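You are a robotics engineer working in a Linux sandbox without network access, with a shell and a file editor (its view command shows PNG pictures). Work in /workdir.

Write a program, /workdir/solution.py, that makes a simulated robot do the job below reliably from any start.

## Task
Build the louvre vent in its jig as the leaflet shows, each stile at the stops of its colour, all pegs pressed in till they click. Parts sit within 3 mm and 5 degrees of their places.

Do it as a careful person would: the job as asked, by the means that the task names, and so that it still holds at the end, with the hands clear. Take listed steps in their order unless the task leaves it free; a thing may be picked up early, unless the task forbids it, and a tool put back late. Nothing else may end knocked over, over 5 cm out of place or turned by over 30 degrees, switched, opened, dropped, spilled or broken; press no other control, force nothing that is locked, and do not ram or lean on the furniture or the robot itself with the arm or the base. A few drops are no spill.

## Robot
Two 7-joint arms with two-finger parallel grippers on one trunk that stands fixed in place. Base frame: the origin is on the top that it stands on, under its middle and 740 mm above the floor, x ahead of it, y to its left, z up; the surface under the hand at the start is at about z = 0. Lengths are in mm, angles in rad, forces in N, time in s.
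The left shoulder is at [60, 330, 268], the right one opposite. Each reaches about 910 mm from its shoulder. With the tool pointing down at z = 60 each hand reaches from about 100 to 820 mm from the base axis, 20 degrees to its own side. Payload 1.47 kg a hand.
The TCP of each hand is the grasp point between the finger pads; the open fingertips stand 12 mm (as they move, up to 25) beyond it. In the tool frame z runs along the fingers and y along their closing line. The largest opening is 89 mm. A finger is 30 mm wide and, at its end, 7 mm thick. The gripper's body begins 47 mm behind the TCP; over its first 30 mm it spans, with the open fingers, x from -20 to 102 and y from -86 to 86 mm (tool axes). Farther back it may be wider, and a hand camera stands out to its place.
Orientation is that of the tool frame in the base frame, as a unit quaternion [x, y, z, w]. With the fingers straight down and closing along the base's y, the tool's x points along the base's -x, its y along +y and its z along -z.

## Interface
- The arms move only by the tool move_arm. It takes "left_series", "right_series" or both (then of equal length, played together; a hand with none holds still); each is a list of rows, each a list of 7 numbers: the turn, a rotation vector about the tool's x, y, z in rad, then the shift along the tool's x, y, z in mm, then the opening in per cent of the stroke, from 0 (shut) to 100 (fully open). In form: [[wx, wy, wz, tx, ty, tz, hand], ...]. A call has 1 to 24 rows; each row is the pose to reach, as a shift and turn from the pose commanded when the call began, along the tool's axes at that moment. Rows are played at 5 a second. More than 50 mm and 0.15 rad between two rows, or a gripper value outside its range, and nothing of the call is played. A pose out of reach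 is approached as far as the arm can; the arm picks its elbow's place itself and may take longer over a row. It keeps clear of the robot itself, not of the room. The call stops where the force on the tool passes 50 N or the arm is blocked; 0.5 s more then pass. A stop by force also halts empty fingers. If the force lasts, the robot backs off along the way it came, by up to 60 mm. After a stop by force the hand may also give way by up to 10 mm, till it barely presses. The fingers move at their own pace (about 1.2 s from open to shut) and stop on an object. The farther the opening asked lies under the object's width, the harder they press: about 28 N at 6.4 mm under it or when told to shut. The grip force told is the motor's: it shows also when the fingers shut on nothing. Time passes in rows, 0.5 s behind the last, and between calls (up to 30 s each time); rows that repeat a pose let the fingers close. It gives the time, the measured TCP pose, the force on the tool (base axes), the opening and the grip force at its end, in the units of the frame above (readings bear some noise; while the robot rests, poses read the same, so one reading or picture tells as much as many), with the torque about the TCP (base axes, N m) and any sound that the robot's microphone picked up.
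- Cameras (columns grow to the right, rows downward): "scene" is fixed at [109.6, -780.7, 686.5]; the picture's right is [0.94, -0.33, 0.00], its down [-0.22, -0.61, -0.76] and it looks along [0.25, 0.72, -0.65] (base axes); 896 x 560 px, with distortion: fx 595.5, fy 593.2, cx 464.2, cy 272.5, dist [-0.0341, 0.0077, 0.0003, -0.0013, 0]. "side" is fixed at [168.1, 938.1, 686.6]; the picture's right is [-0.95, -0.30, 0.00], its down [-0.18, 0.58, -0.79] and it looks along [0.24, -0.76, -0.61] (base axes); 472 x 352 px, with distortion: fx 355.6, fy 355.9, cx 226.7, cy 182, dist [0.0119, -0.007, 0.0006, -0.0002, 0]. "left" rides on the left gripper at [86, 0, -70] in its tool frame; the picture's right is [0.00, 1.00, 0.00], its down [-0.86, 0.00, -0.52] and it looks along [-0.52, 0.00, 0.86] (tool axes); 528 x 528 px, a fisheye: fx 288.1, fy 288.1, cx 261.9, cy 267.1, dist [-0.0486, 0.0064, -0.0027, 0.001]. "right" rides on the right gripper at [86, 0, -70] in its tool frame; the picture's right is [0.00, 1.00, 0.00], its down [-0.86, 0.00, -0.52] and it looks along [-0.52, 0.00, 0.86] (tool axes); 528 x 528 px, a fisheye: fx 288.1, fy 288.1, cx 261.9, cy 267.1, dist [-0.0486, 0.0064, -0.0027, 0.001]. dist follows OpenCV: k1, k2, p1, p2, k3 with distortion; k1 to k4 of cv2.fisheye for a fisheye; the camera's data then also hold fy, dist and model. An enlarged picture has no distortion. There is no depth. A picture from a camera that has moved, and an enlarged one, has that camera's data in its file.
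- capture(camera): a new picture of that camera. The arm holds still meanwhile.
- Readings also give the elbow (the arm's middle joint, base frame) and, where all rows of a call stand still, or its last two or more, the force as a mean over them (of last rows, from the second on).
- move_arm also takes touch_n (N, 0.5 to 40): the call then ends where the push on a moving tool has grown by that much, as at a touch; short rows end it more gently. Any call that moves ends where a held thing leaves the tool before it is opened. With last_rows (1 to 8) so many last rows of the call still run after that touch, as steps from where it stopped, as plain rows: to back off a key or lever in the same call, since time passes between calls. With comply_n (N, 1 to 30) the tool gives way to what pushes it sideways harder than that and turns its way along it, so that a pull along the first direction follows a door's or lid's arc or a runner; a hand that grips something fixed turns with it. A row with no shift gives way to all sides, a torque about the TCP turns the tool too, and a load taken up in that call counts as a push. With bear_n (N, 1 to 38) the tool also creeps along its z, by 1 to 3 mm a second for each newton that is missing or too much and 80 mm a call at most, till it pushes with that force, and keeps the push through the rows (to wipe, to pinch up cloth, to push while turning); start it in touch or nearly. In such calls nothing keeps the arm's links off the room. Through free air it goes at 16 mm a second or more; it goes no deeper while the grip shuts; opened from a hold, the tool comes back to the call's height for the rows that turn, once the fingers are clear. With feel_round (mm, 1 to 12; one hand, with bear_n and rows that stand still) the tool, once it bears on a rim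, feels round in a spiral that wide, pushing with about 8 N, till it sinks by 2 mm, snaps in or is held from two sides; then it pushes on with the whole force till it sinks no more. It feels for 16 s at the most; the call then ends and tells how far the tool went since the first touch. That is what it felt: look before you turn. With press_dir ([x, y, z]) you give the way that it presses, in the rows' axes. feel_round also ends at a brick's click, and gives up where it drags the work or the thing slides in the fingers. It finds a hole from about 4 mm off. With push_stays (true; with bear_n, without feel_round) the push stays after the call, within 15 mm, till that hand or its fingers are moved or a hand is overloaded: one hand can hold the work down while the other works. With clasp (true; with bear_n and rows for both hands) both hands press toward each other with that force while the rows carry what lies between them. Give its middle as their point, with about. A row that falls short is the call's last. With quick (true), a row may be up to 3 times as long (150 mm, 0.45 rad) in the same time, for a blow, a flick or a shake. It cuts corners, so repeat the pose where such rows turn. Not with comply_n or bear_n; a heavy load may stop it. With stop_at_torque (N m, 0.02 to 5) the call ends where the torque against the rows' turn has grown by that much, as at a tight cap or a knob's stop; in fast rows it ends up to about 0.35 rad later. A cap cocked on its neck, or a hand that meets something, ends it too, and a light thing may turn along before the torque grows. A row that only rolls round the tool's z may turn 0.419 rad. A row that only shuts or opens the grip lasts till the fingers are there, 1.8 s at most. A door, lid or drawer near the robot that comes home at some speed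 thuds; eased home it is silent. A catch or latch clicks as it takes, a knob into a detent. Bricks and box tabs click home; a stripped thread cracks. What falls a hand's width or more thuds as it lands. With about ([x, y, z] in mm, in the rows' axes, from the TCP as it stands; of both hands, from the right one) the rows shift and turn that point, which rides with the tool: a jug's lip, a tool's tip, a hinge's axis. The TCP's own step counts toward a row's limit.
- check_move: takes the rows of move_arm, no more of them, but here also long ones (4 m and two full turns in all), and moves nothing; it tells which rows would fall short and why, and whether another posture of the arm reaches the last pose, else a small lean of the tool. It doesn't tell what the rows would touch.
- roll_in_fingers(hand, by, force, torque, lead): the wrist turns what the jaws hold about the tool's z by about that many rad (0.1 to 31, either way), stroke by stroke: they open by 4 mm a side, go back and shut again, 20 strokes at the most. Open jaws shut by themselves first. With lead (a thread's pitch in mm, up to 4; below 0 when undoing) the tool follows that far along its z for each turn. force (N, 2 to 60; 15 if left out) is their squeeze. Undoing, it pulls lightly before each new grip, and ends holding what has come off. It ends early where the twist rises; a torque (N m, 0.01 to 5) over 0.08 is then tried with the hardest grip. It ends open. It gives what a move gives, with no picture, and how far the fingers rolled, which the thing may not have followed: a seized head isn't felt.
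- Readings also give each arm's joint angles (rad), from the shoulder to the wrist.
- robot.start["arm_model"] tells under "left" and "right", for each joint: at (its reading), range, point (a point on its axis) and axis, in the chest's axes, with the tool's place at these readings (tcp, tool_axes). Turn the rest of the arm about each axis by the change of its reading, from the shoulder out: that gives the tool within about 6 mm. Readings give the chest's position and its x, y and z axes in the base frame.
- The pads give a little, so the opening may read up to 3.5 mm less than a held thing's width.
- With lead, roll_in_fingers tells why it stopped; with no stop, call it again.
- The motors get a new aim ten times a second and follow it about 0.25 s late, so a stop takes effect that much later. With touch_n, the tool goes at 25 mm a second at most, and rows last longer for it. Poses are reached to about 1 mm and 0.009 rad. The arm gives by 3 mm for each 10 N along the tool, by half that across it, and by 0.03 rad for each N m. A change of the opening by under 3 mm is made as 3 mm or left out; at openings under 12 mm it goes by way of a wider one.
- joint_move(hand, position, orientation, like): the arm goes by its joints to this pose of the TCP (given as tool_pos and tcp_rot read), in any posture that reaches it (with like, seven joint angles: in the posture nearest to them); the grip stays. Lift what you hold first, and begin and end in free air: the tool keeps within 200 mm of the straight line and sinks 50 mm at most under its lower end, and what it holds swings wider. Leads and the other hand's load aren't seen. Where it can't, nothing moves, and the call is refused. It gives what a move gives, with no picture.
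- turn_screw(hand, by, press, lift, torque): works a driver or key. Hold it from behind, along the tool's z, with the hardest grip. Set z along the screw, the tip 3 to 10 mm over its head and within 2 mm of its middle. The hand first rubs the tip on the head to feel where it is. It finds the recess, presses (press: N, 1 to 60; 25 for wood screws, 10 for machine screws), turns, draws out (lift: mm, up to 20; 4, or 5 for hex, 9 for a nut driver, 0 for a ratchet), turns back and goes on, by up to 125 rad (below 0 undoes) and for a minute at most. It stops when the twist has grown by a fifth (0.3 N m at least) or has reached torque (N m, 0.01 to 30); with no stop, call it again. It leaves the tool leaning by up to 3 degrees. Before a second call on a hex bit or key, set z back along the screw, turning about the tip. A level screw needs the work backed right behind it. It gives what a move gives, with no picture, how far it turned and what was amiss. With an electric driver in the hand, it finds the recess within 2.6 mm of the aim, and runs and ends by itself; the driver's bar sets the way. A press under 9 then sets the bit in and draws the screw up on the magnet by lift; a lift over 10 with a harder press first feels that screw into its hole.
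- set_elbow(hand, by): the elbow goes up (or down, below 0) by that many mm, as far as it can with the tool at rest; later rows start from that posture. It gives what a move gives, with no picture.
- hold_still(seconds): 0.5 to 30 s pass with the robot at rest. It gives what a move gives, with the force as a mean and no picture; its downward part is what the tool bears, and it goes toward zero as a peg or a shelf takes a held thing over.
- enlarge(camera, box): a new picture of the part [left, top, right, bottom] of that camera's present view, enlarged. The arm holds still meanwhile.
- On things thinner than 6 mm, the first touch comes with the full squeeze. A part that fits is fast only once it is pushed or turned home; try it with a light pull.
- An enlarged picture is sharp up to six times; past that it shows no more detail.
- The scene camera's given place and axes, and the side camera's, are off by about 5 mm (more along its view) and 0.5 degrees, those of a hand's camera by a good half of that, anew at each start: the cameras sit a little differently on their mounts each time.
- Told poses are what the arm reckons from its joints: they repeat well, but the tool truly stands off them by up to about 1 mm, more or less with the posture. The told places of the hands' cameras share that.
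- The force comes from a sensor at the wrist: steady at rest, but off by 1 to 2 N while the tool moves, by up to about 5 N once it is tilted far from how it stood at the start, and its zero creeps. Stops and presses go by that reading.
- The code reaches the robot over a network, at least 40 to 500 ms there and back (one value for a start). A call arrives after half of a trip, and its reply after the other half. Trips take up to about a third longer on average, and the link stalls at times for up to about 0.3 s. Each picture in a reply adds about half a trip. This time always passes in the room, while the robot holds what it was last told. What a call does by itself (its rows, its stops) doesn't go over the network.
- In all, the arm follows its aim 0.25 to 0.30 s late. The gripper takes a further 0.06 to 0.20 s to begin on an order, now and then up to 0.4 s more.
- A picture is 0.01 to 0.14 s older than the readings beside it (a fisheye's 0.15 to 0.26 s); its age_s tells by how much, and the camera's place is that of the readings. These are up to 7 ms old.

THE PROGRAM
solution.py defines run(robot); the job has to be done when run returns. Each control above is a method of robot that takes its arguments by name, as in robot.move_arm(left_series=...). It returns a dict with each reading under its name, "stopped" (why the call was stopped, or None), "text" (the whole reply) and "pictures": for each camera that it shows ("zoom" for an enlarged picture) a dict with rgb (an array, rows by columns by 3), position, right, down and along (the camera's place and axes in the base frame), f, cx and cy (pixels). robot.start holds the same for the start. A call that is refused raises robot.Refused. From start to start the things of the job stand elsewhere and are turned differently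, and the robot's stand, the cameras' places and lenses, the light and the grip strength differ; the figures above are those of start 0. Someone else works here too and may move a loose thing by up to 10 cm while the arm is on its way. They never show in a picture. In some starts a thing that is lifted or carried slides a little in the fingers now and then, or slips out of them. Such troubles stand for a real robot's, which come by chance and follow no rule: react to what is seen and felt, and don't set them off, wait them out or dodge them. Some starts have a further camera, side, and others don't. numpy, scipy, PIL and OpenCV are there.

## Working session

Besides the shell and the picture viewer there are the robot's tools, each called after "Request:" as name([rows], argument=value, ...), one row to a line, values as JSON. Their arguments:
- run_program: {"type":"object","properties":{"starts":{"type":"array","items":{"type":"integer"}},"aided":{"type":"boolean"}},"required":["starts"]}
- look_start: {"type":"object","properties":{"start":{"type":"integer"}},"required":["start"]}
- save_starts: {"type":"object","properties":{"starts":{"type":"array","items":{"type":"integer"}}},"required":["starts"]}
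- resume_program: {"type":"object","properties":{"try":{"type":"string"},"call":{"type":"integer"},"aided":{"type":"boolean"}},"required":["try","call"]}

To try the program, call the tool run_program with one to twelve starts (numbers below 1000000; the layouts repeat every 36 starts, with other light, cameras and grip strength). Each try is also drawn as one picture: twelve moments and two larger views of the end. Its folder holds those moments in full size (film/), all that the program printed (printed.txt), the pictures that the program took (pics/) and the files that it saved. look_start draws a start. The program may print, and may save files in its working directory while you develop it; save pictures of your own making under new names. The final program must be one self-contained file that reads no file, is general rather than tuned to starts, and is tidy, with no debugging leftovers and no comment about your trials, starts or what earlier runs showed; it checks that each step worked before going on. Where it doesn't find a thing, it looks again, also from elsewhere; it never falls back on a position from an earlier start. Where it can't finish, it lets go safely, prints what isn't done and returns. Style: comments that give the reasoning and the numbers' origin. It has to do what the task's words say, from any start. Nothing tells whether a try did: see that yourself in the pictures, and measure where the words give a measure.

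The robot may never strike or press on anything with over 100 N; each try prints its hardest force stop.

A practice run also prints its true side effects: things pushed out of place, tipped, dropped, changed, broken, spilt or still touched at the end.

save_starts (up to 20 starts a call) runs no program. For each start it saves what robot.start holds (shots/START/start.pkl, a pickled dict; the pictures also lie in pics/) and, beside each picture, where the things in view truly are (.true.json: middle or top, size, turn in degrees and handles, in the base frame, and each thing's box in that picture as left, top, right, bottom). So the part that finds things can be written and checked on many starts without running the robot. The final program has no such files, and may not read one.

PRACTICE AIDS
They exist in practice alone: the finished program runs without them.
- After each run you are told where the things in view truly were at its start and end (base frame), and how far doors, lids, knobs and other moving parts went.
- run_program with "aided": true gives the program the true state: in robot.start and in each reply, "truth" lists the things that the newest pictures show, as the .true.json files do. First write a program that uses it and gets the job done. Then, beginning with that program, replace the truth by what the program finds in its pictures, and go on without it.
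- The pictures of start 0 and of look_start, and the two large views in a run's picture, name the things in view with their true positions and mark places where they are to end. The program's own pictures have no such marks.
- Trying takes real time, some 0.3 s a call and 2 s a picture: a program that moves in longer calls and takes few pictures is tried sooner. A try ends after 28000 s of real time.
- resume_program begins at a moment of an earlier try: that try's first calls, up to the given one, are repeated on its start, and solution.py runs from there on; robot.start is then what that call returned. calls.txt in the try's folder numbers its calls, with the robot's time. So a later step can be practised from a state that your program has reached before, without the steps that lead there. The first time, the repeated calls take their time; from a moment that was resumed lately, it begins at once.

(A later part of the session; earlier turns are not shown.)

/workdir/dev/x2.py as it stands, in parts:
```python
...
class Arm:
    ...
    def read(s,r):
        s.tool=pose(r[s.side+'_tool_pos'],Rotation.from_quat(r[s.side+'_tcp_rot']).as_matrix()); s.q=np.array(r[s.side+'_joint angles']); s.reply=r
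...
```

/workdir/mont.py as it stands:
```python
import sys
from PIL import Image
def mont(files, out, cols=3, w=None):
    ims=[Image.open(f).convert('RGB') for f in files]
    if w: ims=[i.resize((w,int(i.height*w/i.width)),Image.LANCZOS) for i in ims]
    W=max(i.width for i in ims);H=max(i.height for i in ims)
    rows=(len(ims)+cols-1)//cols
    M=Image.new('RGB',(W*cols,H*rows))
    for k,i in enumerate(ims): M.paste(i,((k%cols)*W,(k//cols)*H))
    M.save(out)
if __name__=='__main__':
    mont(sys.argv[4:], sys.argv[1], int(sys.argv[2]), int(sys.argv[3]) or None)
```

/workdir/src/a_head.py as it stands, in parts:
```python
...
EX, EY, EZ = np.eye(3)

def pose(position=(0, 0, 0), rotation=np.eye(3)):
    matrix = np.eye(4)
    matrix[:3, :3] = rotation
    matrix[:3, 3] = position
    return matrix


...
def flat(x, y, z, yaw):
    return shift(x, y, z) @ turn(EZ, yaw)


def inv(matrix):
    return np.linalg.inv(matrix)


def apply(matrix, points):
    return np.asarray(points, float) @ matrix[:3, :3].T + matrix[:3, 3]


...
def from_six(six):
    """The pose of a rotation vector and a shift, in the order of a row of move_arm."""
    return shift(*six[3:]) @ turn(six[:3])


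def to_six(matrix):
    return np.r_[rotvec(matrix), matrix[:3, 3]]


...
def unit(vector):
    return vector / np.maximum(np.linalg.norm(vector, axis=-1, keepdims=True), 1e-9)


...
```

Request:
run_program(starts=[0])

```text
start 0: the program ran to its end; ended at 128 s after 94 calls; force stops 0; side effects: none; picture: runs/005_start0/film.png
truly, at the start (base frame, mm): red-marked stile middle [383.0, -179.0, 20.0], turned -3.0 degrees; lapped rail middle [411.0, -323.0, 20.0], turned 90.0 degrees; cover bead middle [335.0, 402.0, 6.0], turned -4.0 degrees; blue-marked stile middle [339.0, -241.0, 20.0], turned 4.0 degrees; lapped rail middle [366.0, -413.0, 20.0], turned 77.0 degrees; cover bead middle [335.0, 534.0, 6.0], turned -151.0 degrees; louvre slat middle [242.0, 328.0, 30.0], turned 93.0 degrees; louvre slat middle [251.0, 300.0, 30.0], turned 93.0 degrees; louvre slat middle [261.0, 271.0, 30.0], turned 93.0 degrees; louvre slat middle [270.0, 242.0, 30.0], turned 93.0 degrees; louvre slat middle [279.0, 214.0, 30.0], turned 93.0 degrees; corner peg middle [472.0, 331.0, 35.0], turned -90.0 degrees; button peg middle [597.0, 386.0, 6.0], turned -50.0 degrees; corner peg middle [472.0, 297.0, 35.0], turned -90.0 degrees; button peg middle [421.0, 280.0, 6.0], turned 124.0 degrees; corner peg middle [472.0, 263.0, 35.0], turned -90.0 degrees
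truly, at the end (base frame, mm): red-marked stile middle [383.0, -179.0, 20.0], turned -3.0 degrees; lapped rail middle [411.0, -323.0, 20.0], turned 90.0 degrees; cover bead middle [335.0, 402.0, 6.0], turned -4.0 degrees; blue-marked stile middle [339.0, -241.0, 20.0], turned 4.0 degrees; lapped rail middle [366.0, -413.0, 20.0], turned 77.0 degrees; cover bead middle [335.0, 534.0, 6.0], turned -151.0 degrees; louvre slat middle [242.0, 328.0, 30.0], turned 93.0 degrees; louvre slat middle [251.0, 300.0, 30.0], turned 93.0 degrees; louvre slat middle [261.0, 271.0, 30.0], turned 93.0 degrees; louvre slat middle [270.0, 242.0, 30.0], turned 93.0 degrees; louvre slat middle [279.0, 214.0, 30.0], turned 93.0 degrees; corner peg middle [472.0, 331.0, 35.0], turned -90.0 degrees; button peg middle [597.0, 386.0, 6.0], turned -50.0 degrees; corner peg middle [472.0, 297.0, 35.0], turned -90.0 degrees; button peg middle [421.0, 280.0, 6.0], turned 124.0 degrees; corner peg middle [472.0, 263.0, 35.0], turned -90.0 degrees
03  0.005 -0.272 -0.497 -0.234] [ 0.29   0.023  0.384  1.986  0.278  1.346 -2.278] None
left 12 [ 0.006  0.002 -0.003  0.278 -0.49   0.253] [ 0.124 -0.89   0.41   2.833  0.284  1.189 -1.276] None
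left 14 [-0.     0.001 -0.002  0.096  0.437 -0.483] [-0.497 -0.396  0.632  2.513  0.264  1.227 -0.052] None
left 14 [ 0.    -0.001 -0.001  0.135 -0.354 -0.34 ] [-0.689 -1.183  0.543  2.894  0.553  1.428  1.005] None
left 6 [ 0.007  0.001  0.003 -0.693  0.236  0.156] [-1.203 -0.045  1.143  2.325  0.255  0.867  1.34 ] None
left 24 [-0.002  0.002  0.004  0.728  0.236 -0.172] [-8.030e-01 -2.000e-03  1.023e+00  2.290e+00 -6.600e-02  8.690e-01
 -1.300e+00] None
left 6 [ 3.000e-03 -2.000e-03  1.000e-03  1.047e+00  8.680e-01  1.120e-01] [-0.785 -0.52   0.379  2.714  0.464  1.073 -2.279] None
left 7 [ 0.005 -0.001 -0.002  0.701  0.23   0.015] [-0.689  0.571  0.438  1.812  0.241  0.944 -2.009] None
left 15 [ 0.004  0.    -0.002 -0.3    0.1   -0.5  ] [-0.375 -0.771  0.723  2.613  0.511  1.208 -0.007] None
left 1 [ 0.002 -0.002  0.    -0.3    0.1   -0.1  ] [-0.375 -0.768  0.721  2.613  0.511  1.208 -0.01 ] None
left 1 [ 0.    -0.002  0.     0.3    0.5   -0.2  ] [-0.377 -0.764  0.723  2.609  0.511  1.204 -0.009] None
left 1 [ 0.002 -0.002  0.    -0.1    0.7   -0.2  ] [-0.377 -0.764  0.723  2.609  0.511  1.204 -0.009] None
left 1 [ 0.002 -0.002  0.    -0.4    0.9   -0.2  ] [-0.377 -0.764  0.723  2.609  0.511  1.206 -0.009] None
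left 1 [ 0.    -0.002  0.    -0.6   -0.1    0.1  ] [-0.377 -0.764  0.721  2.611  0.51   1.204 -0.01 ] None
left 1 [ 0.002 -0.002  0.     0.1    0.5    0.3  ] [-0.38  -0.759  0.723  2.608  0.51   1.203 -0.01 ] None
left 1 [ 0.002 -0.002  0.    -0.2    0.7    0.2  ] [-0.379 -0.759  0.723  2.608  0.51   1.203 -0.01 ] None
left 1 [ 0.002 -0.002  0.    -0.5    0.9    0.2  ] [-0.379 -0.759  0.723  2.608  0.51   1.203 -0.01 ] None
left 1 [ 0.    -0.002  0.    -0.2    0.1    0.3  ] [-0.38  -0.759  0.721  2.609  0.508  1.201 -0.012] None
left 1 [ 0.002 -0.002  0.    -0.6    0.4    0.3  ] [-0.38  -0.759  0.721  2.609  0.508  1.201 -0.012] None
left 1 [ 0.002 -0.002  0.     0.1    1.     0.4  ] [-0.382 -0.754  0.723  2.606  0.508  1.199 -0.012] None
left 1 [ 0.    -0.002  0.     0.     0.1    0.1  ] [-0.384 -0.754  0.721  2.606  0.506  1.199 -0.014] None
left 1 [ 0.002 -0.002  0.    -0.4    0.4    0.1  ] [-0.384 -0.754  0.721  2.606  0.506  1.199 -0.014] None
left 1 [ 0.002 -0.002  0.    -0.7    0.6    0.1  ] [-0.384 -0.754  0.721  2.606  0.506  1.199 -0.014] None
```

```bash
cd /workdir; head -33 runs/005_start0/printed.txt | cut -c1-130; P=runs/005_start0/pics; ls $P/*zoom.png | xargs -n1 basename | tr '\n' ' '; python3 mont.py pics/m1.png 6 330 $(ls $P/*zoom.png)
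```

```text
left 23 [-0.     0.006 -0.002  0.1    0.6    0.2  ] [ 0.063 -0.84  -0.23   2.491 -0.173  1.473 -0.075] None
right 5 [-0.     0.001  0.002  0.146 -0.2   -0.084] [ 0.92   0.152 -0.185  1.819  0.258  1.44  -2.477] None
right 15 [-0.     0.002 -0.001 -0.494  0.106  0.218] [ 0.89  -0.173 -0.112  2.288  0.316  0.803 -0.99 ] None
right 3 [-6.000e-03 -1.000e-03  4.000e-03  3.250e-01  1.055e+00 -6.520e-01] [ 0.96   0.237 -0.007  1.892 -0.04   1.056 -0.593] Non
right 14 [ 0.    -0.001 -0.002 -0.562  0.313  0.406] [ 1.073 -0.15  -0.122  2.251 -0.391  0.873  1.176] None
right 15 [ 0.003  0.002  0.003 -0.662 -0.002  0.689] [ 1.026  0.171 -0.086  1.789 -0.194  1.463  2.548] None
right 3 [ 0.003  0.002 -0.003 -0.28   0.044 -0.819] [ 0.911 -0.147 -0.182  2.37   0.017  0.878  2.276] None
right 3 [ 0.004 -0.004  0.001  0.445  0.167 -0.697] [ 0.976 -0.258 -0.122  2.674 -0.089  0.752  2.485] None
right 5 [ 0.001 -0.004  0.001 -0.696 -0.046  0.253] [ 8.200e-01  1.540e-01 -2.430e-01  2.222e+00  2.000e-03  7.910e-01
  2.138e+00] None
right 5 [ 0.003 -0.002  0.001  0.209 -0.135  0.193] [ 0.981  0.496 -0.169  1.724  0.061  0.958  2.354] None
right 5 [ 0.004 -0.004  0.001  0.425 -0.333 -0.098] [ 1.19   0.202 -0.094  2.149 -0.005  0.827  2.66 ] None
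right 10 [ 0.003 -0.002  0.001 -0.117 -0.305 -0.172] [ 0.789 -0.613 -0.487  2.574 -0.342  1.159  2.084] None
right 15 [ 0.002  0.003 -0.002  0.468  0.271  0.524] [ 1.018 -1.002 -0.45   2.871 -0.808  0.997  1.073] None
right 15 [ 0.003  0.003 -0.005 -0.159  0.372 -1.027] [ 1.791 -0.452 -1.007  2.335 -0.508  1.234 -0.51 ] None
right 15 [ 0.     0.003  0.    -0.125 -0.4   -0.09 ] [ 2.005 -1.014 -1.309  2.07  -0.588  1.754 -2.128] None
right 15 [-0.001 -0.005 -0.001 -0.653  0.01  -0.28 ] [ 1.672 -0.51  -1.042  2.66  -0.681  0.995 -0.41 ] None
right 3 [-0.    -0.003 -0.002 -0.632  0.511 -0.789] [ 2.272 -0.278 -1.778  2.328 -0.531  0.908 -0.716] None
right 4 [-0.005  0.001 -0.005  0.175 -0.143  0.303] [ 1.276 -0.71  -0.974  2.534 -0.759  1.248 -0.799] None
right 26 [ 0.001 -0.001  0.007  0.114 -0.239  0.339] [ 0.585 -0.424 -1.025  2.454 -0.143  1.025  1.265] None
right 13 [0.004 0.    0.    0.1   0.7   0.   ] [ 0.745 -1.018 -0.503  2.478 -0.421  1.614  0.443] None
left 14 [-0.    -0.001 -0.001 -0.916  0.606 -0.678] [-0.199  0.194  1.18   1.894 -0.363  1.482  2.662] None
left 3 [ 0.003 -0.001 -0.002  0.176 -0.145  0.258] [-0.23  -0.333  0.848  2.435  0.37   0.937  1.946] None
left 14 [-0.003 -0.001  0.001  0.818  0.514 -0.48 ] [ 5.200e-02 -3.580e-01  7.840e-01  2.361e+00 -2.000e-03  8.030e-01
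  8.340e-01] None
left 15 [-0.    -0.005 -0.002  0.016 -0.396  0.295] [ 0.456 -0.255  0.239  2.351  0.424  0.857 -1.114] None
left 3 [ 0.002 -0.003  0.001  0.31  -0.55   0.651] [ 0.51   0.164  0.419  2.012 -0.119  1.03  -0.571] None
left 12 [ 0.001 -0.003  0.005 -0.272 -0.497 -0.234] [ 0.29   0.023  0.384  1.986  0.278  1.346 -2.278] None
left 12 [ 0.006  0.002 -0.003  0.278 -0.49   0.253] [ 0.124 -0.89   0.41   2.833  0.284  1.189 -1.276] None
left 14 [-0.     0.001 -0.002  0.096  0.437 -0.483] [-0.497 -0.396  0.632  2.513  0.264  1.227 -0.052] None
left 14 [ 0.    -0.001 -0.001  0.135 -0.354 -0.34 ] [-0.689 -1.183  0.543  2.894  0.553  1.428  1.005] None
left 6 [ 0.007  0.001  0.003 -0.693  0.236  0.156] [-1.203 -0.045  1.143  2.325  0.255  0.867  1.34 ] None
left 24 [-0.002  0.002  0.004  0.728  0.236 -0.172] [-8.030e-01 -2.000e-03  1.023e+00  2.290e+00 -6.600e-02  8.690e-01
006_zoom.png 010_zoom.png 013_zoom.png 017_zoom.png 020_zoom.png 024_zoom.png 026_zoom.png 028_zoom.png 031_zoom.png 033_zoom.png 036_zoom.png 038_zoom.png 041_zoom.png 043_zoom.png 046_zoom.png 048_zoom.png 050_zoom.png 054_zoom.png 059_zoom.png 063_zoom.png 066_zoom.png 070_zoom.png 073_zoom.png 077_zoom.png 079_zoom.png 082_zoom.png 084_zoom.png 087_zoom.png 091_zoom.png 093_zoom.png 095_zoom.png 
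```

View /workdir/pics/m1.png

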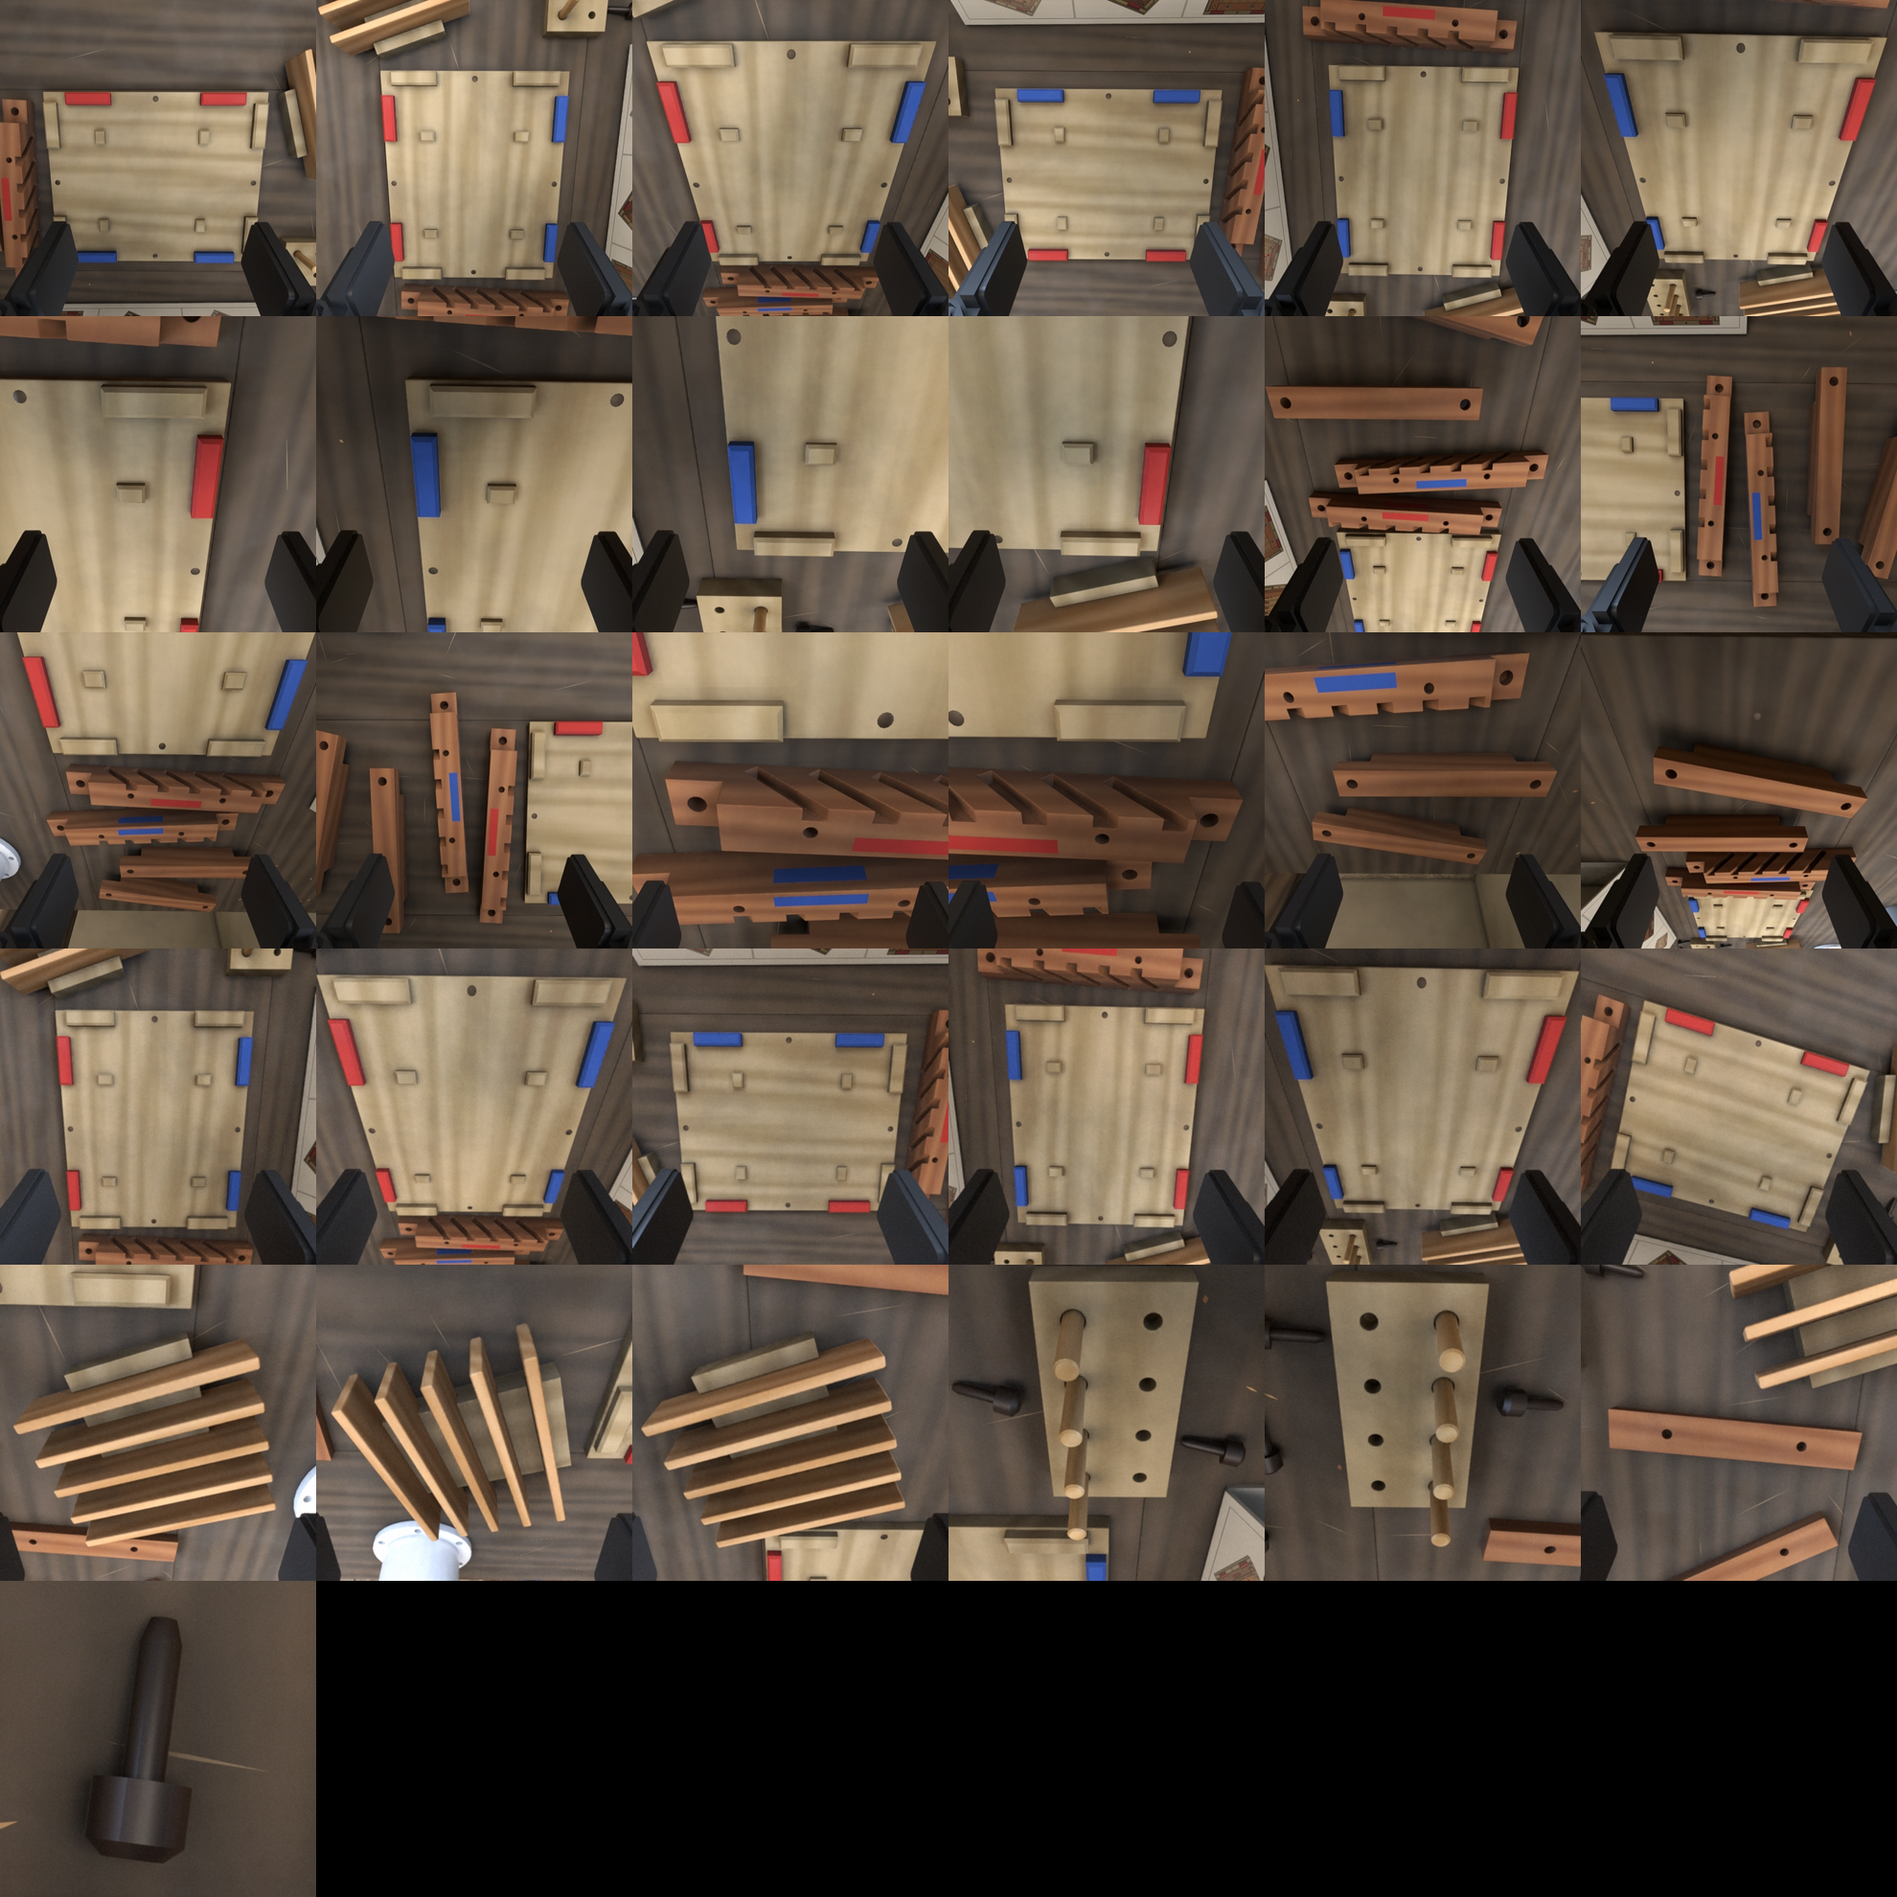

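```bash
cd /workdir; cat > src/c_vision.py <<'EOF'

# ---------------------------------------------------------------------------------------------
# Measuring: a shape's edges are drawn into a picture and pulled onto the edges seen there
# ---------------------------------------------------------------------------------------------

class View:
    """A picture from a hand camera, with the camera's pose put right by its calibration."""

    def __init__(self, picture, mount=np.eye(4), blockers=()):
        self.rgb = np.asarray(picture["rgb"], np.float32)
        # Edges are sought in a log-like scale, so that they count alike in light and in shade.
        self.log = np.log(self.rgb + 25)
        axes = np.array([picture["right"], picture["down"], picture["along"]], float).T
        left, _, right = np.linalg.svd(axes)
        self.told = pose(picture["position"], left @ right)
        self.frame = self.told @ mount
        self.focal = np.array([picture["f"], picture.get("fy") or picture["f"]], float)
        self.centre = np.array([picture["cx"], picture["cy"]], float)
        self.fisheye = picture["dist"] if picture.get("model") == "fisheye" else None
        self.blockers = list(blockers)

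    @property
    def eye(self):
        return self.frame[:3, 3]

    def bend(self, angle):
        return angle * np.polyval([*self.fisheye[::-1], 1], angle ** 2)

    def project(self, local):
        """Pixels of points given in the camera's own frame."""
        if self.fisheye is None:
            plane = local[..., :2] / np.maximum(local[..., 2:], 1e-3)
        else:
            off = np.maximum(np.hypot(local[..., 0], local[..., 1]), 1e-9)
            angle = np.minimum(np.arctan2(off, local[..., 2]), 1.5)
            plane = local[..., :2] * (self.bend(angle) / off)[..., None]
        return plane * self.focal + self.centre

    def pixels(self, points):
        return self.project(apply(inv(self.frame), points))

    def inside(self, pixels, margin=3):
        height, width = self.rgb.shape[:2]
        within = ((pixels >= margin) & (pixels < (width - margin, height - margin))).all(-1)
        if self.fisheye is not None:
            within &= np.linalg.norm((pixels - self.centre) / self.focal, axis=-1) < FISHEYE_RIM
        return within

    def sees(self, points):
        """Which points lie in the picture and are not behind the robot's own hand."""
        return self.inside(self.pixels(points)) & ~hidden(points, self.eye, self.blockers)

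    def sample(self, image, pixels):
        grid = pixels.reshape(len(pixels), -1, 2).astype(np.float32)
        values = cv2.remap(image, grid, None, cv2.INTER_LINEAR, borderMode=cv2.BORDER_REPLICATE)
        return values.reshape(*pixels.shape[:-1], -1)


def hidden(points, eye, boxes):
    """Which points have one of the boxes (pose, half sizes) between them and the eye."""
    behind = np.zeros(points.shape[:-1], bool)
    for box, half in boxes:
        start, end = apply(inv(box), points), apply(inv(box), eye)
        way = end - start
        way[np.abs(way) < 1e-9] = 1e-9
        low, high = (-half - start) / way, (half - start) / way
        enter, leave = np.minimum(low, high).max(-1), np.maximum(low, high).min(-1)
        behind |= (enter < leave) & (leave > 0) & (enter < 1)
    return behind


def edge_candidates(view, pixels, tangents, reach):
    """For each pixel, the three strongest edges across its tangent: offsets and strengths."""
    normals = tangents[:, ::-1] * (1, -1)
    across = np.arange(-np.ceil(reach) - 3, np.ceil(reach) + 3.1, 0.5)
    grid = (pixels[:, None, None] + across[None, :, None, None] * normals[:, None, None]
            + np.arange(-2, 2.1)[None, None, :, None] * tangents[:, None, None])
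    profile = view.sample(view.log, grid).mean(2)
    slope = np.linalg.norm(ndimage.gaussian_filter1d(profile, 1.6, axis=1, order=1), axis=2) * 2
    before, here, after = slope[:, 4:-6], slope[:, 5:-5], slope[:, 6:-4]
    peaks = np.where((here >= before) & (here > after), here, 0)
    offsets = across[5:-5] + 0.25 * (before - after) / np.minimum(before - 2 * here + after, -1e-9)
    best = np.argsort(-peaks, axis=1)[:, :3]
    peaks = np.take_along_axis(peaks, best, 1)
    offsets = np.where(peaks > 0, np.take_along_axis(offsets, best, 1), 0)
    # Wood grain and noise stay under 0.02 a pixel; true edges mostly reach 0.06 and more.
    return normals, offsets, peaks ** 2 / (peaks ** 2 + 0.04 ** 2)


def drawn_edges(view, shape, place, others):
    """The shape's edge points that the view shows: the points, their pixels and tangents."""
    points, tangents = shape.edges(apply(inv(place), view.eye))
    world = apply(place, points)
    pixels = view.pixels(world)
    along = view.pixels(apply(place, points + 0.1 * tangents)) - pixels
    scale = view.focal[0] / np.linalg.norm(world - view.eye, axis=1)
    keep = (view.sees(world) & ~hidden(world, view.eye, others)
            & (np.linalg.norm(along, axis=1) > 0.03 * scale))
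    return points[keep], pixels[keep], unit(along[keep]), scale[keep]


def fit(views, shape, guess, spread, reach=3.0, others=()):
    """Pose of a shape, and the share of its visible edges that were found (0 to 1).

    spread is how far the pose may be off the guess (three turns and three shifts in the shape's
    axes), reach how far from the drawn edges to look (mm). The pull narrows round by round, so
    that a strong edge nearby draws the shape in at first, but does not bias the result.
    """
    spread = np.maximum(np.asarray(spread, float), 1e-6)
    steps = np.array([1e-4] * 3 + [1e-2] * 3)
    six, share = np.zeros(6), 0.0
    for narrow in (1.0, 0.5, 0.2, 0.0):
        found = []
        for view in views:
            points, pixels, tangents, scale = drawn_edges(view, shape, guess @ from_six(six), others)
            if len(points):
                width = np.maximum(0.6 * reach * narrow * scale, 0.9)
                normals, offsets, strengths = edge_candidates(view, pixels, tangents, 2.5 * width.max())
                levels = (pixels * normals).sum(1)[:, None] + offsets
                found.append((view, points, normals, levels, strengths, width[:, None]))
        if sum(len(entry[1]) for entry in found) < 12:
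            return guess, 0.0
        for _ in range(5):
            matrix, vector, marks = np.diag(spread ** -2.0), -six / spread ** 2, []
            places = [guess @ from_six(six + step) for step in (0 * six, *np.diag(steps))]
            for view, points, normals, levels, strengths, width in found:
                back = inv(view.frame)
                drawn = np.array([(view.project(apply(back @ place, points)) * normals).sum(1)
                                  for place in places])
                slopes = (drawn[1:] - drawn[0]).T / steps
                misses = levels - drawn[0][:, None]
                pulls = strengths * np.exp(-0.5 * (misses / width) ** 2)
                miss = np.take_along_axis(misses, pulls.argmax(1)[:, None], 1)[:, 0]
                weight = pulls.max(1) / width[:, 0] ** 2
                matrix += slopes.T @ (slopes * weight[:, None])
                vector += slopes.T @ (miss * weight)
                marks.append(pulls.max(1))
            six = six + np.linalg.solve(matrix, vector)
            share = np.concatenate(marks).mean()
    return guess @ from_six(six), share

EOF
cat > src/b0_shape.py <<'EOF'

FISHEYE_RIM = 1.02


class Shape:
    """A rigid thing: points along its edges, and boxes that it fills (for sight and clearance)."""

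    def __init__(self):
        self.points, self.tangents, self.boxes = np.zeros((0, 3)), np.zeros((0, 3)), []

    def add(self, points, tangents):
        self.points = np.vstack([self.points, points])
        self.tangents = np.vstack([self.tangents, np.broadcast_to(tangents, points.shape)])

    def line(self, start, end, pitch=3.0):
        start, end = np.array(start, float), np.array(end, float)
        count = max(2, round(np.linalg.norm(end - start) / pitch - 0.13))
        self.add(start + np.outer((np.arange(count) + 0.5) / count, end - start), unit(end - start))

    def rectangle(self, x0, x1, y0, y1, z, pitch=3.0):
        corners = [(x0, y0, z), (x1, y0, z), (x1, y1, z), (x0, y1, z)]
        for start, end in zip(corners, corners[1:] + corners[:1]):
            self.line(start, end, pitch)

    def ring(self, x, y, z, radius, count=24):
        angles = np.arange(count) * 2 * np.pi / count
        out = np.c_[np.cos(angles), np.sin(angles), 0 * angles]
        self.add((x, y, z) + radius * out, np.cross(EZ, out))

    def solid(self, x0, x1, y0, y1, z0, z1):
        self.boxes.append(box(x0, x1, y0, y1, z0, z1))

    def solids(self, place, grow=0.0):
        return [(place @ middle, half + grow) for middle, half in self.boxes]

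    def edges(self, eye):
        # The boxes are shrunk a little, or each would hide its own edges.
        shown = ~hidden(self.points, eye, self.solids(np.eye(4), -0.25))
        return self.points[shown], self.tangents[shown]


def box(x0, x1, y0, y1, z0, z1):
    low, high = np.array([x0, y0, z0], float), np.array([x1, y1, z1], float)
    return pose((low + high) / 2), np.abs(high - low) / 2

EOF
cat > dev/lib.py <<'EOF'
import json,glob,os,sys
from PIL import Image
import numpy as np, cv2
np.set_printoptions(precision=2,suppress=True,linewidth=160)
def loadpic(f):
    d=json.load(open(f[:-4]+'.json')); d['rgb']=np.array(Image.open(f).convert('RGB')); return d
def tile(ims,out,cols=3,w=None):
    if w: ims=[cv2.resize(i,(w,int(i.shape[0]*w/i.shape[1])),interpolation=cv2.INTER_AREA) for i in ims]
    H=max(i.shape[0] for i in ims);W=max(i.shape[1] for i in ims)
    M=np.zeros((H*((len(ims)+cols-1)//cols),W*cols,3),np.uint8)
    for k,i in enumerate(ims): M[(k//cols)*H:(k//cols)*H+i.shape[0],(k%cols)*W:(k%cols)*W+i.shape[1]]=i
    Image.fromarray(M).save(out)
EOF
cat > dev/geo.py <<'EOF'
import sys; sys.path.insert(0,'dev')
from lib import *
for f in ('a_head','b0_shape','c_vision'): exec(open(f'src/{f}.py').read())
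from scipy.optimize import least_squares
def overlay(view,items,s=2,others=()):
    im=cv2.resize(view.rgb.astype(np.uint8),None,fx=s,fy=s,interpolation=cv2.INTER_CUBIC)
    for shape,place in items:
        _,px,_,_=drawn_edges(view,shape,place,others)
        for u in px: cv2.circle(im,tuple(np.round(((u+0.5)*s-0.5)*16).astype(int)),14,(0,255,0),-1,cv2.LINE_AA,4)
    return im
CAM=pose((86,0,-70),np.array([[0,1,0],[-0.8558,0,-0.5173],[-0.5173,0,0.8558]]).T)
def getview(n,mount=np.eye(4),run='005_start0'):
    v=View(loadpic(f'runs/{run}/pics/{n:03d}_zoom.png'),mount)
    tool=v.told@inv(CAM)
    v.blockers=[(tool@m,h) for m,h in (box(-19,19,40,70,-50,16),box(-19,19,-70,-40,-50,16))]
    return v
def bundle(views,builder,par,places,free,rounds=(2.5,1.5,1,1),fixview=False,fscale=False):
    par=dict(par); places=list(places); fs=0
    for wd in rounds:
        sh=builder(par); obs=[]
        for v,T in zip(views,places):
            eye=apply(inv(T),v.eye)
            pts,px,tg,sc=drawn_edges(v,sh,T,())
            idx=np.array([np.flatnonzero((sh.points==p).all(1))[0] for p in pts])
            nr,off,st=edge_candidates(v,px,tg,2.5*wd)
            pull=st*np.exp(-0.5*(off/wd)**2); k=pull.argmax(1); r=np.arange(len(k))
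            obs.append((idx,nr,(px*nr).sum(1)+off[r,k],np.sqrt(pull[r,k])))
        n=len(free)
        def res(x):
            p=dict(par); p.update({k:par[k]+x[i] for i,k in enumerate(free)}); P=builder(p).points; out=[]
            if len(P)!=len(sh.points): P=sh.points+(builder({k:par[k]+(p[k]-par[k])*1e-3 for k in par}).points-sh.points)*1e3
            for j,(v,T,(idx,nr,lv,w)) in enumerate(zip(views,places,obs)):
                d=x[n+6*j:n+6*j+6]; u=v.pixels(apply(T@from_six(d),P[idx]))
                if fscale: u=(u-v.centre)*(1+x[-1])+v.centre
                out.append(((u*nr).sum(1)-lv)*w); out.append(d*[1,1,1,.01,.01,.01])
            out.append(x[:n]*0.1)
            return np.concatenate(out)
        x=np.zeros(n+6*len(views)+1)
        for it in range(2):
            r0=res(x); J=np.array([(res(x+1e-4*e)-r0)/1e-4 for e in np.eye(len(x))]).T
            x=x-np.linalg.lstsq(J,r0,rcond=1e-12)[0]
        for i,k in enumerate(free): par[k]+=x[i]
        places=[T@from_six(x[n+6*j:n+6*j+6]) for j,T in enumerate(places)]
    print('rms',np.std(res(x)),'fscale',x[-1],{k:round(float(par[k]),2) for k in free})
    return par,places
def stop(s,x0,x1,y0,y1,z0,z1,c):
    x0,x1=sorted((x0,x1));y0,y1=sorted((y0,y1))
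    s.rectangle(x0,x1,y0,y1,z0); s.rectangle(x0,x1,y0,y1,z1-c); s.rectangle(x0+c,x1-c,y0+c,y1-c,z1); s.solid(x0,x1,y0,y1,z0,z1-c); s.solid(x0+c,x1-c,y0+c,y1-c,z0,z1)
def jig(p):
    s=Shape(); h=8
    s.rectangle(-p['px'],p['px'],-p['py'],p['py'],h); s.solid(-p['px'],p['px'],-p['py'],p['py'],0,h)
    for a in (-1,1):
        s.ring(a*p['sx'],0,h+p['sz'],p['sr']); s.ring(0,a*p['sy'],h+p['sz'],p['sr'])
        for b in (-1,1):
            stop(s,a*p['cx0'],a*p['cx1'],b*p['cy0'],b*p['cy1'],h,h+p['ch'],p['c'])
            stop(s,a*p['ex0'],a*p['ex1'],b*p['ey0'],b*p['ey1'],h,h+p['eh'],p['c'])
            stop(s,a*p['ix0'],a*p['ix1'],b*p['iy0'],b*p['iy1'],h,h+p['ih'],p['ic'])
    return s
JP=dict(px=125.5,py=152,sx=116,sy=142,sr=4,sz=0.3,cx0=107.5,cx1=123.5,cy0=60,cy1=120,ch=8,ex0=51,ex1=111,ey0=132.5,ey1=150.5,eh=10,ix0=54.5,ix1=74.5,iy0=65,iy1=79,ih=6,c=2.5,ic=2.5)
def handeye(views,places):
    # places: jig in told-camera frames
    def res(x):
        J=flat(*x[6:10])
        return np.concatenate([to_six(inv(J)@v.told@from_six(x[:6])@P)/[.002,.002,.002,.4,.4,.4] for v,P in zip(views,places)])
    r=least_squares(res,np.r_[np.zeros(6),364,18,0,0],x_scale=[.01]*3+[1]*6+[.01])
    print('mount',r.x[:3]*1000,r.x[3:6],'jig',r.x[6:9],r.x[9]*1000); print(r.fun.reshape(-1,6)*[2,2,2,.4,.4,.4])
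    return from_six(r.x[:6]),flat(*r.x[6:10])
if __name__=='__main__':
    import pickle
    out={}
    for side,ns in (('right',(6,10,13,17,20,24,26,28,31,33)),('left',(59,63,66,70,73,77))):
        V=[getview(n) for n in ns]; sh=jig(JP); PL=[]
        for v in V:
            T,q=fit([v],sh,flat(364,18,0,0),[.02]*3+[8]*3,10); T,q=fit([v],sh,T,[.02]*3+[8]*3,2); PL.append(T); print(round(q,2),end=' ')
        par,PL=bundle(V,jig,JP,PL,[k for k in JP if k!='py'],fscale=False)
        if side=='right': JP=par; tile([overlay(V[i],[(jig(par),PL[i])]) for i in (2,6)],'pics/m1.png',2,900)
        out[side]=handeye(V,[inv(v.frame)@T for v,T in zip(V,PL)])
    pickle.dump(out,open('dev/he0.pkl','wb'))
EOF
time python3 dev/geo.py
```

```text
0.65 0.66 0.62 0.64 0.66 0.6 0.56 0.56 0.59 0.59 rms 59.195675546728815 fscale 0.0 {'px': 124.94, 'sx': 115.96, 'sy': 141.97, 'sr': 3.75, 'sz': 0.6, 'cx0': 107.61, 'cx1': 123.49, 'cy0': 60.02, 'cy1': 120.07, 'ch': 9.93, 'ex0': 50.04, 'ex1': 110.23, 'ey0': 132.6, 'ey1': 150.16, 'eh': 10.08, 'ix0': 54.74, 'ix1': 74.38, 'iy0': 64.76, 'iy1': 78.21, 'ih': 5.62, 'c': 2.48, 'ic': 2.06}
mount [-5.39 -1.85 -4.84] [-2.48 -1.62 -3.97] jig [363.55  14.97   1.98] 0.9766239621569126
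[[  2.18  -2.05  -0.13   0.49  -0.08   1.09]
 [ -1.22  -0.15  -0.15   0.14  -0.12   0.75]
 [ -0.02  -0.8   -0.02  -0.03  -0.3    0.88]
 [  1.87   0.62   0.2   -0.08   0.56   0.91]
 [  5.14  -0.14   0.38   0.47   0.07   0.76]
 [  3.43  -1.24   0.18   0.63   0.38   0.63]
 [-10.82  19.75   2.64  -1.52  -0.45  -2.87]
 [ -9.7  -19.07  -2.53   0.43  -0.19  -1.76]
 [  4.23  -4.44  -0.3    0.29  -0.27  -0.2 ]
 [  5.12   5.35  -0.27  -0.83   0.4   -0.18]]
0.71 0.72 0.68 0.71 0.75 0.68 rms 0.3582001343221934 fscale 0.0 {'px': 124.93, 'sx': 116.04, 'sy': 142.06, 'sr': 3.54, 'sz': -0.01, 'cx0': 107.62, 'cx1': 123.9, 'cy0': 60.03, 'cy1': 119.99, 'ch': 9.5, 'ex0': 49.91, 'ex1': 110.09, 'ey0': 132.49, 'ey1': 150.12, 'eh': 9.98, 'ix0': 54.79, 'ix1': 74.09, 'iy0': 65.76, 'iy1': 77.52, 'ih': 5.58, 'c': 2.44, 'ic': 1.51}
mount [-0.95  0.68 -1.82] [1.32 2.85 7.85] jig [364.43  16.48   5.58] -2.9224143903481283
[[ 1.84  2.98 -0.28  0.08  0.34  0.03]
 [ 0.39  1.87 -0.39 -0.22 -0.28  0.06]
 [ 1.55  0.09  0.44 -0.08 -0.07 -0.12]
 [ 2.72  1.02 -0.01  0.15  0.07  0.14]
 [ 2.02  2.01  0.27 -0.07 -0.27 -0.13]
 [ 2.45  3.48 -0.03  0.15  0.21  0.02]]
real	0m12.683s
user	0m14.386s
sys	0m0.207s
```

View /workdir/pics/m1.png

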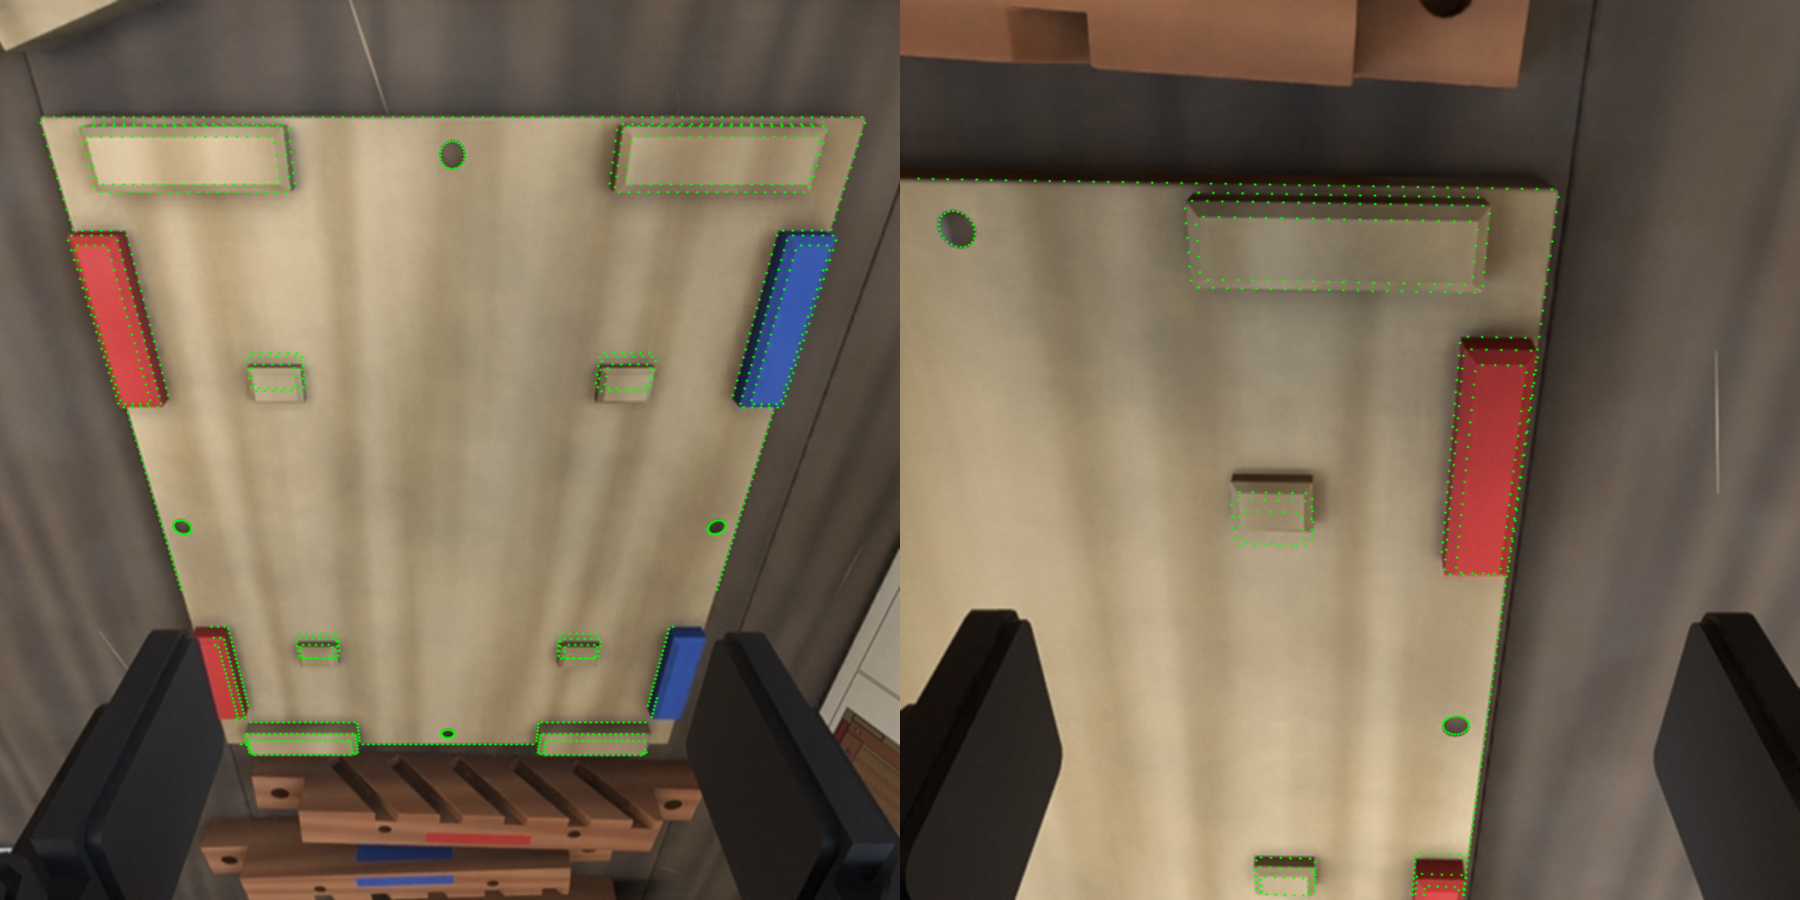

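```bash
cd /workdir; python3 - <<'EOF'
s=open('dev/geo.py').read()
s=s.replace("""        sh=builder(par); obs=[]""","""        FREEZE[:]=[None,[]]; sh=builder(par); obs=[]; FREEZE[0]=0""")
s=s.replace("P=builder(p).points; out=[]","FREEZE[0]=0; P=builder(p).points; out=[]")
s=s.replace("            if len(P)!=len(sh.points): P=sh.points+(builder({k:par[k]+(p[k]-par[k])*1e-3 for k in par}).points-sh.points)*1e3\n","")
s=s.replace("    return par,places\n","    FREEZE[:]=[None,[]]\n    return par,places\n")
s=s.replace("def overlay(","""FREEZE=[None,[]]
def _line(self,start,end,pitch=3.0):
    start,end=np.array(start,float),np.array(end,float)
    count=max(2,round(np.linalg.norm(end-start)/pitch-0.13))
    if FREEZE[0] is None: FREEZE[1].append(count)
    else: count=FREEZE[1][FREEZE[0]]; FREEZE[0]+=1
    self.add(start+np.outer((np.arange(count)+0.5)/count,end-start),unit(end-start))
Shape.line=_line
def overlay(""")
s=s.replace("b*p['iy0'],b*p['iy1']","b*p['iy0']+p['io'],b*p['iy1']+p['io']").replace("h=8\n","h=12\n")
s=s.replace("JP=dict(px=125.5,py=152,sx=116,sy=142,sr=4,sz=0.3,cx0=107.5,cx1=123.5,cy0=60,cy1=120,ch=8,ex0=51,ex1=111,ey0=132.5,ey1=150.5,eh=10,ix0=54.5,ix1=74.5,iy0=65,iy1=79,ih=6,c=2.5,ic=2.5)",
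"JP=dict(px=125,py=152,sx=116,sy=142,sr=3.75,sz=0.3,cx0=107.5,cx1=123.5,cy0=60,cy1=120,ch=10,ex0=50,ex1=110,ey0=132.5,ey1=150.5,eh=10,ix0=54.5,ix1=74.5,iy0=65,iy1=79,io=-4.5,ih=6,c=2.5,ic=2.5)")
s=s.replace("J=flat(*x[6:10])","J=from_six(x[6:])").replace("np.zeros(6),364,18,0,0],x_scale=[.01]*3+[1]*6+[.01]","np.zeros(9),364,18,0],x_scale=([.01]*3+[1]*3)*2").replace("r.x[6:9],r.x[9]*1000","r.x[9:],r.x[6:9]*1000").replace("flat(*r.x[6:10])","from_six(r.x[6:])")
s=s.replace("fscale=False)\n        if side","fscale=len(sys.argv)>1)\n        if side")
open('dev/geo.py','w').write(s)
EOF
python3 dev/geo.py 1 | grep rms;  python3 dev/geo.py
```

```text
0.76 0.77 0.77 0.76 0.79 0.78 0.72 0.75 0.83 0.79 rms 0.3564744095324636 fscale -0.0014055664916116496 {'px': 124.93, 'sx': 116.09, 'sy': 142.06, 'sr': 3.75, 'sz': 0.11, 'cx0': 107.59, 'cx1': 123.55, 'cy0': 60.03, 'cy1': 120.03, 'ch': 9.95, 'ex0': 49.99, 'ex1': 110.2, 'ey0': 132.57, 'ey1': 150.21, 'eh': 10.12, 'ix0': 55.17, 'ix1': 74.45, 'iy0': 65.12, 'iy1': 79.1, 'io': -4.93, 'ih': 5.85, 'c': 2.47, 'ic': 1.85}
0.75 0.77 0.73 0.75 0.81 0.73 rms 0.38531723361803305 fscale 0.0008916847913020538 {'px': 124.96, 'sx': 116.03, 'sy': 142.03, 'sr': 3.53, 'sz': 0.04, 'cx0': 107.63, 'cx1': 123.81, 'cy0': 59.98, 'cy1': 119.97, 'ch': 9.49, 'ex0': 49.92, 'ex1': 110.04, 'ey0': 132.49, 'ey1': 150.11, 'eh': 9.95, 'ix0': 54.9, 'ix1': 73.78, 'iy0': 64.86, 'iy1': 78.58, 'io': -4.82, 'ih': 5.29, 'c': 2.47, 'ic': 1.13}
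0.76 0.77 0.77 0.76 0.79 0.78 0.72 0.75 0.83 0.79 rms 0.34072393367050197 fscale 0.0 {'px': 124.92, 'sx': 116.06, 'sy': 142.05, 'sr': 3.75, 'sz': 0.15, 'cx0': 107.57, 'cx1': 123.43, 'cy0': 60.01, 'cy1': 120.0, 'ch': 9.94, 'ex0': 49.97, 'ex1': 110.14, 'ey0': 132.56, 'ey1': 150.11, 'eh': 10.14, 'ix0': 55.08, 'ix1': 74.36, 'iy0': 64.98, 'iy1': 78.98, 'io': -4.88, 'ih': 5.77, 'c': 2.48, 'ic': 1.82}
mount [-2.88 -1.73 -4.76] [-2.51 -0.8  -4.39] jig [363.56  15.06  -0.94] [ 1.35 -0.26  0.94]
[[-0.23  0.56 -0.    0.34 -0.05  0.46]
 [ 0.02 -0.   -0.11  0.13 -0.08  0.11]
 [ 1.15 -0.6   0.03 -0.02 -0.19  0.25]
 [-0.62 -0.98  0.1   0.07  0.58  0.26]
 [ 0.76  0.47  0.4   0.47 -0.1   0.18]
 [-0.33 -0.81  0.24  0.63  0.11  0.04]
 [-0.41  2.48  0.76 -1.23 -0.36 -0.78]
 [ 0.17 -2.18 -0.67  0.16 -0.11  0.26]
 [-0.66 -4.03 -0.89  0.29 -0.21 -0.44]
 [ 0.15  5.09  0.14 -0.83  0.41 -0.34]]
0.75 0.78 0.73 0.75 0.81 0.72 rms 0.38572661562124594 fscale 0.0 {'px': 124.96, 'sx': 116.04, 'sy': 142.05, 'sr': 3.54, 'sz': 0.03, 'cx0': 107.64, 'cx1': 123.92, 'cy0': 60.01, 'cy1': 119.98, 'ch': 9.52, 'ex0': 49.92, 'ex1': 110.11, 'ey0': 132.49, 'ey1': 150.11, 'eh': 10.0, 'ix0': 55.05, 'ix1': 74.09, 'iy0': 64.96, 'iy1': 78.89, 'io': -4.93, 'ih': 5.52, 'c': 2.44, 'ic': 1.4}
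mount [-0.85  0.88 -1.98] [1.26 2.91 7.8 ] jig [364.43  16.5    1.59] [ 1.72  1.98 -2.71]
[[-0.6   1.08 -0.22  0.08  0.36  0.02]
 [-1.36 -0.01 -0.31 -0.22 -0.29  0.05]
 [-0.55 -2.25  0.39 -0.1  -0.06 -0.14]
 [ 1.39 -0.87 -0.08  0.14  0.05  0.15]
 [ 0.53  0.15  0.3  -0.06 -0.28 -0.09]
 [ 0.59  1.89 -0.08  0.16  0.22  0.02]]
```

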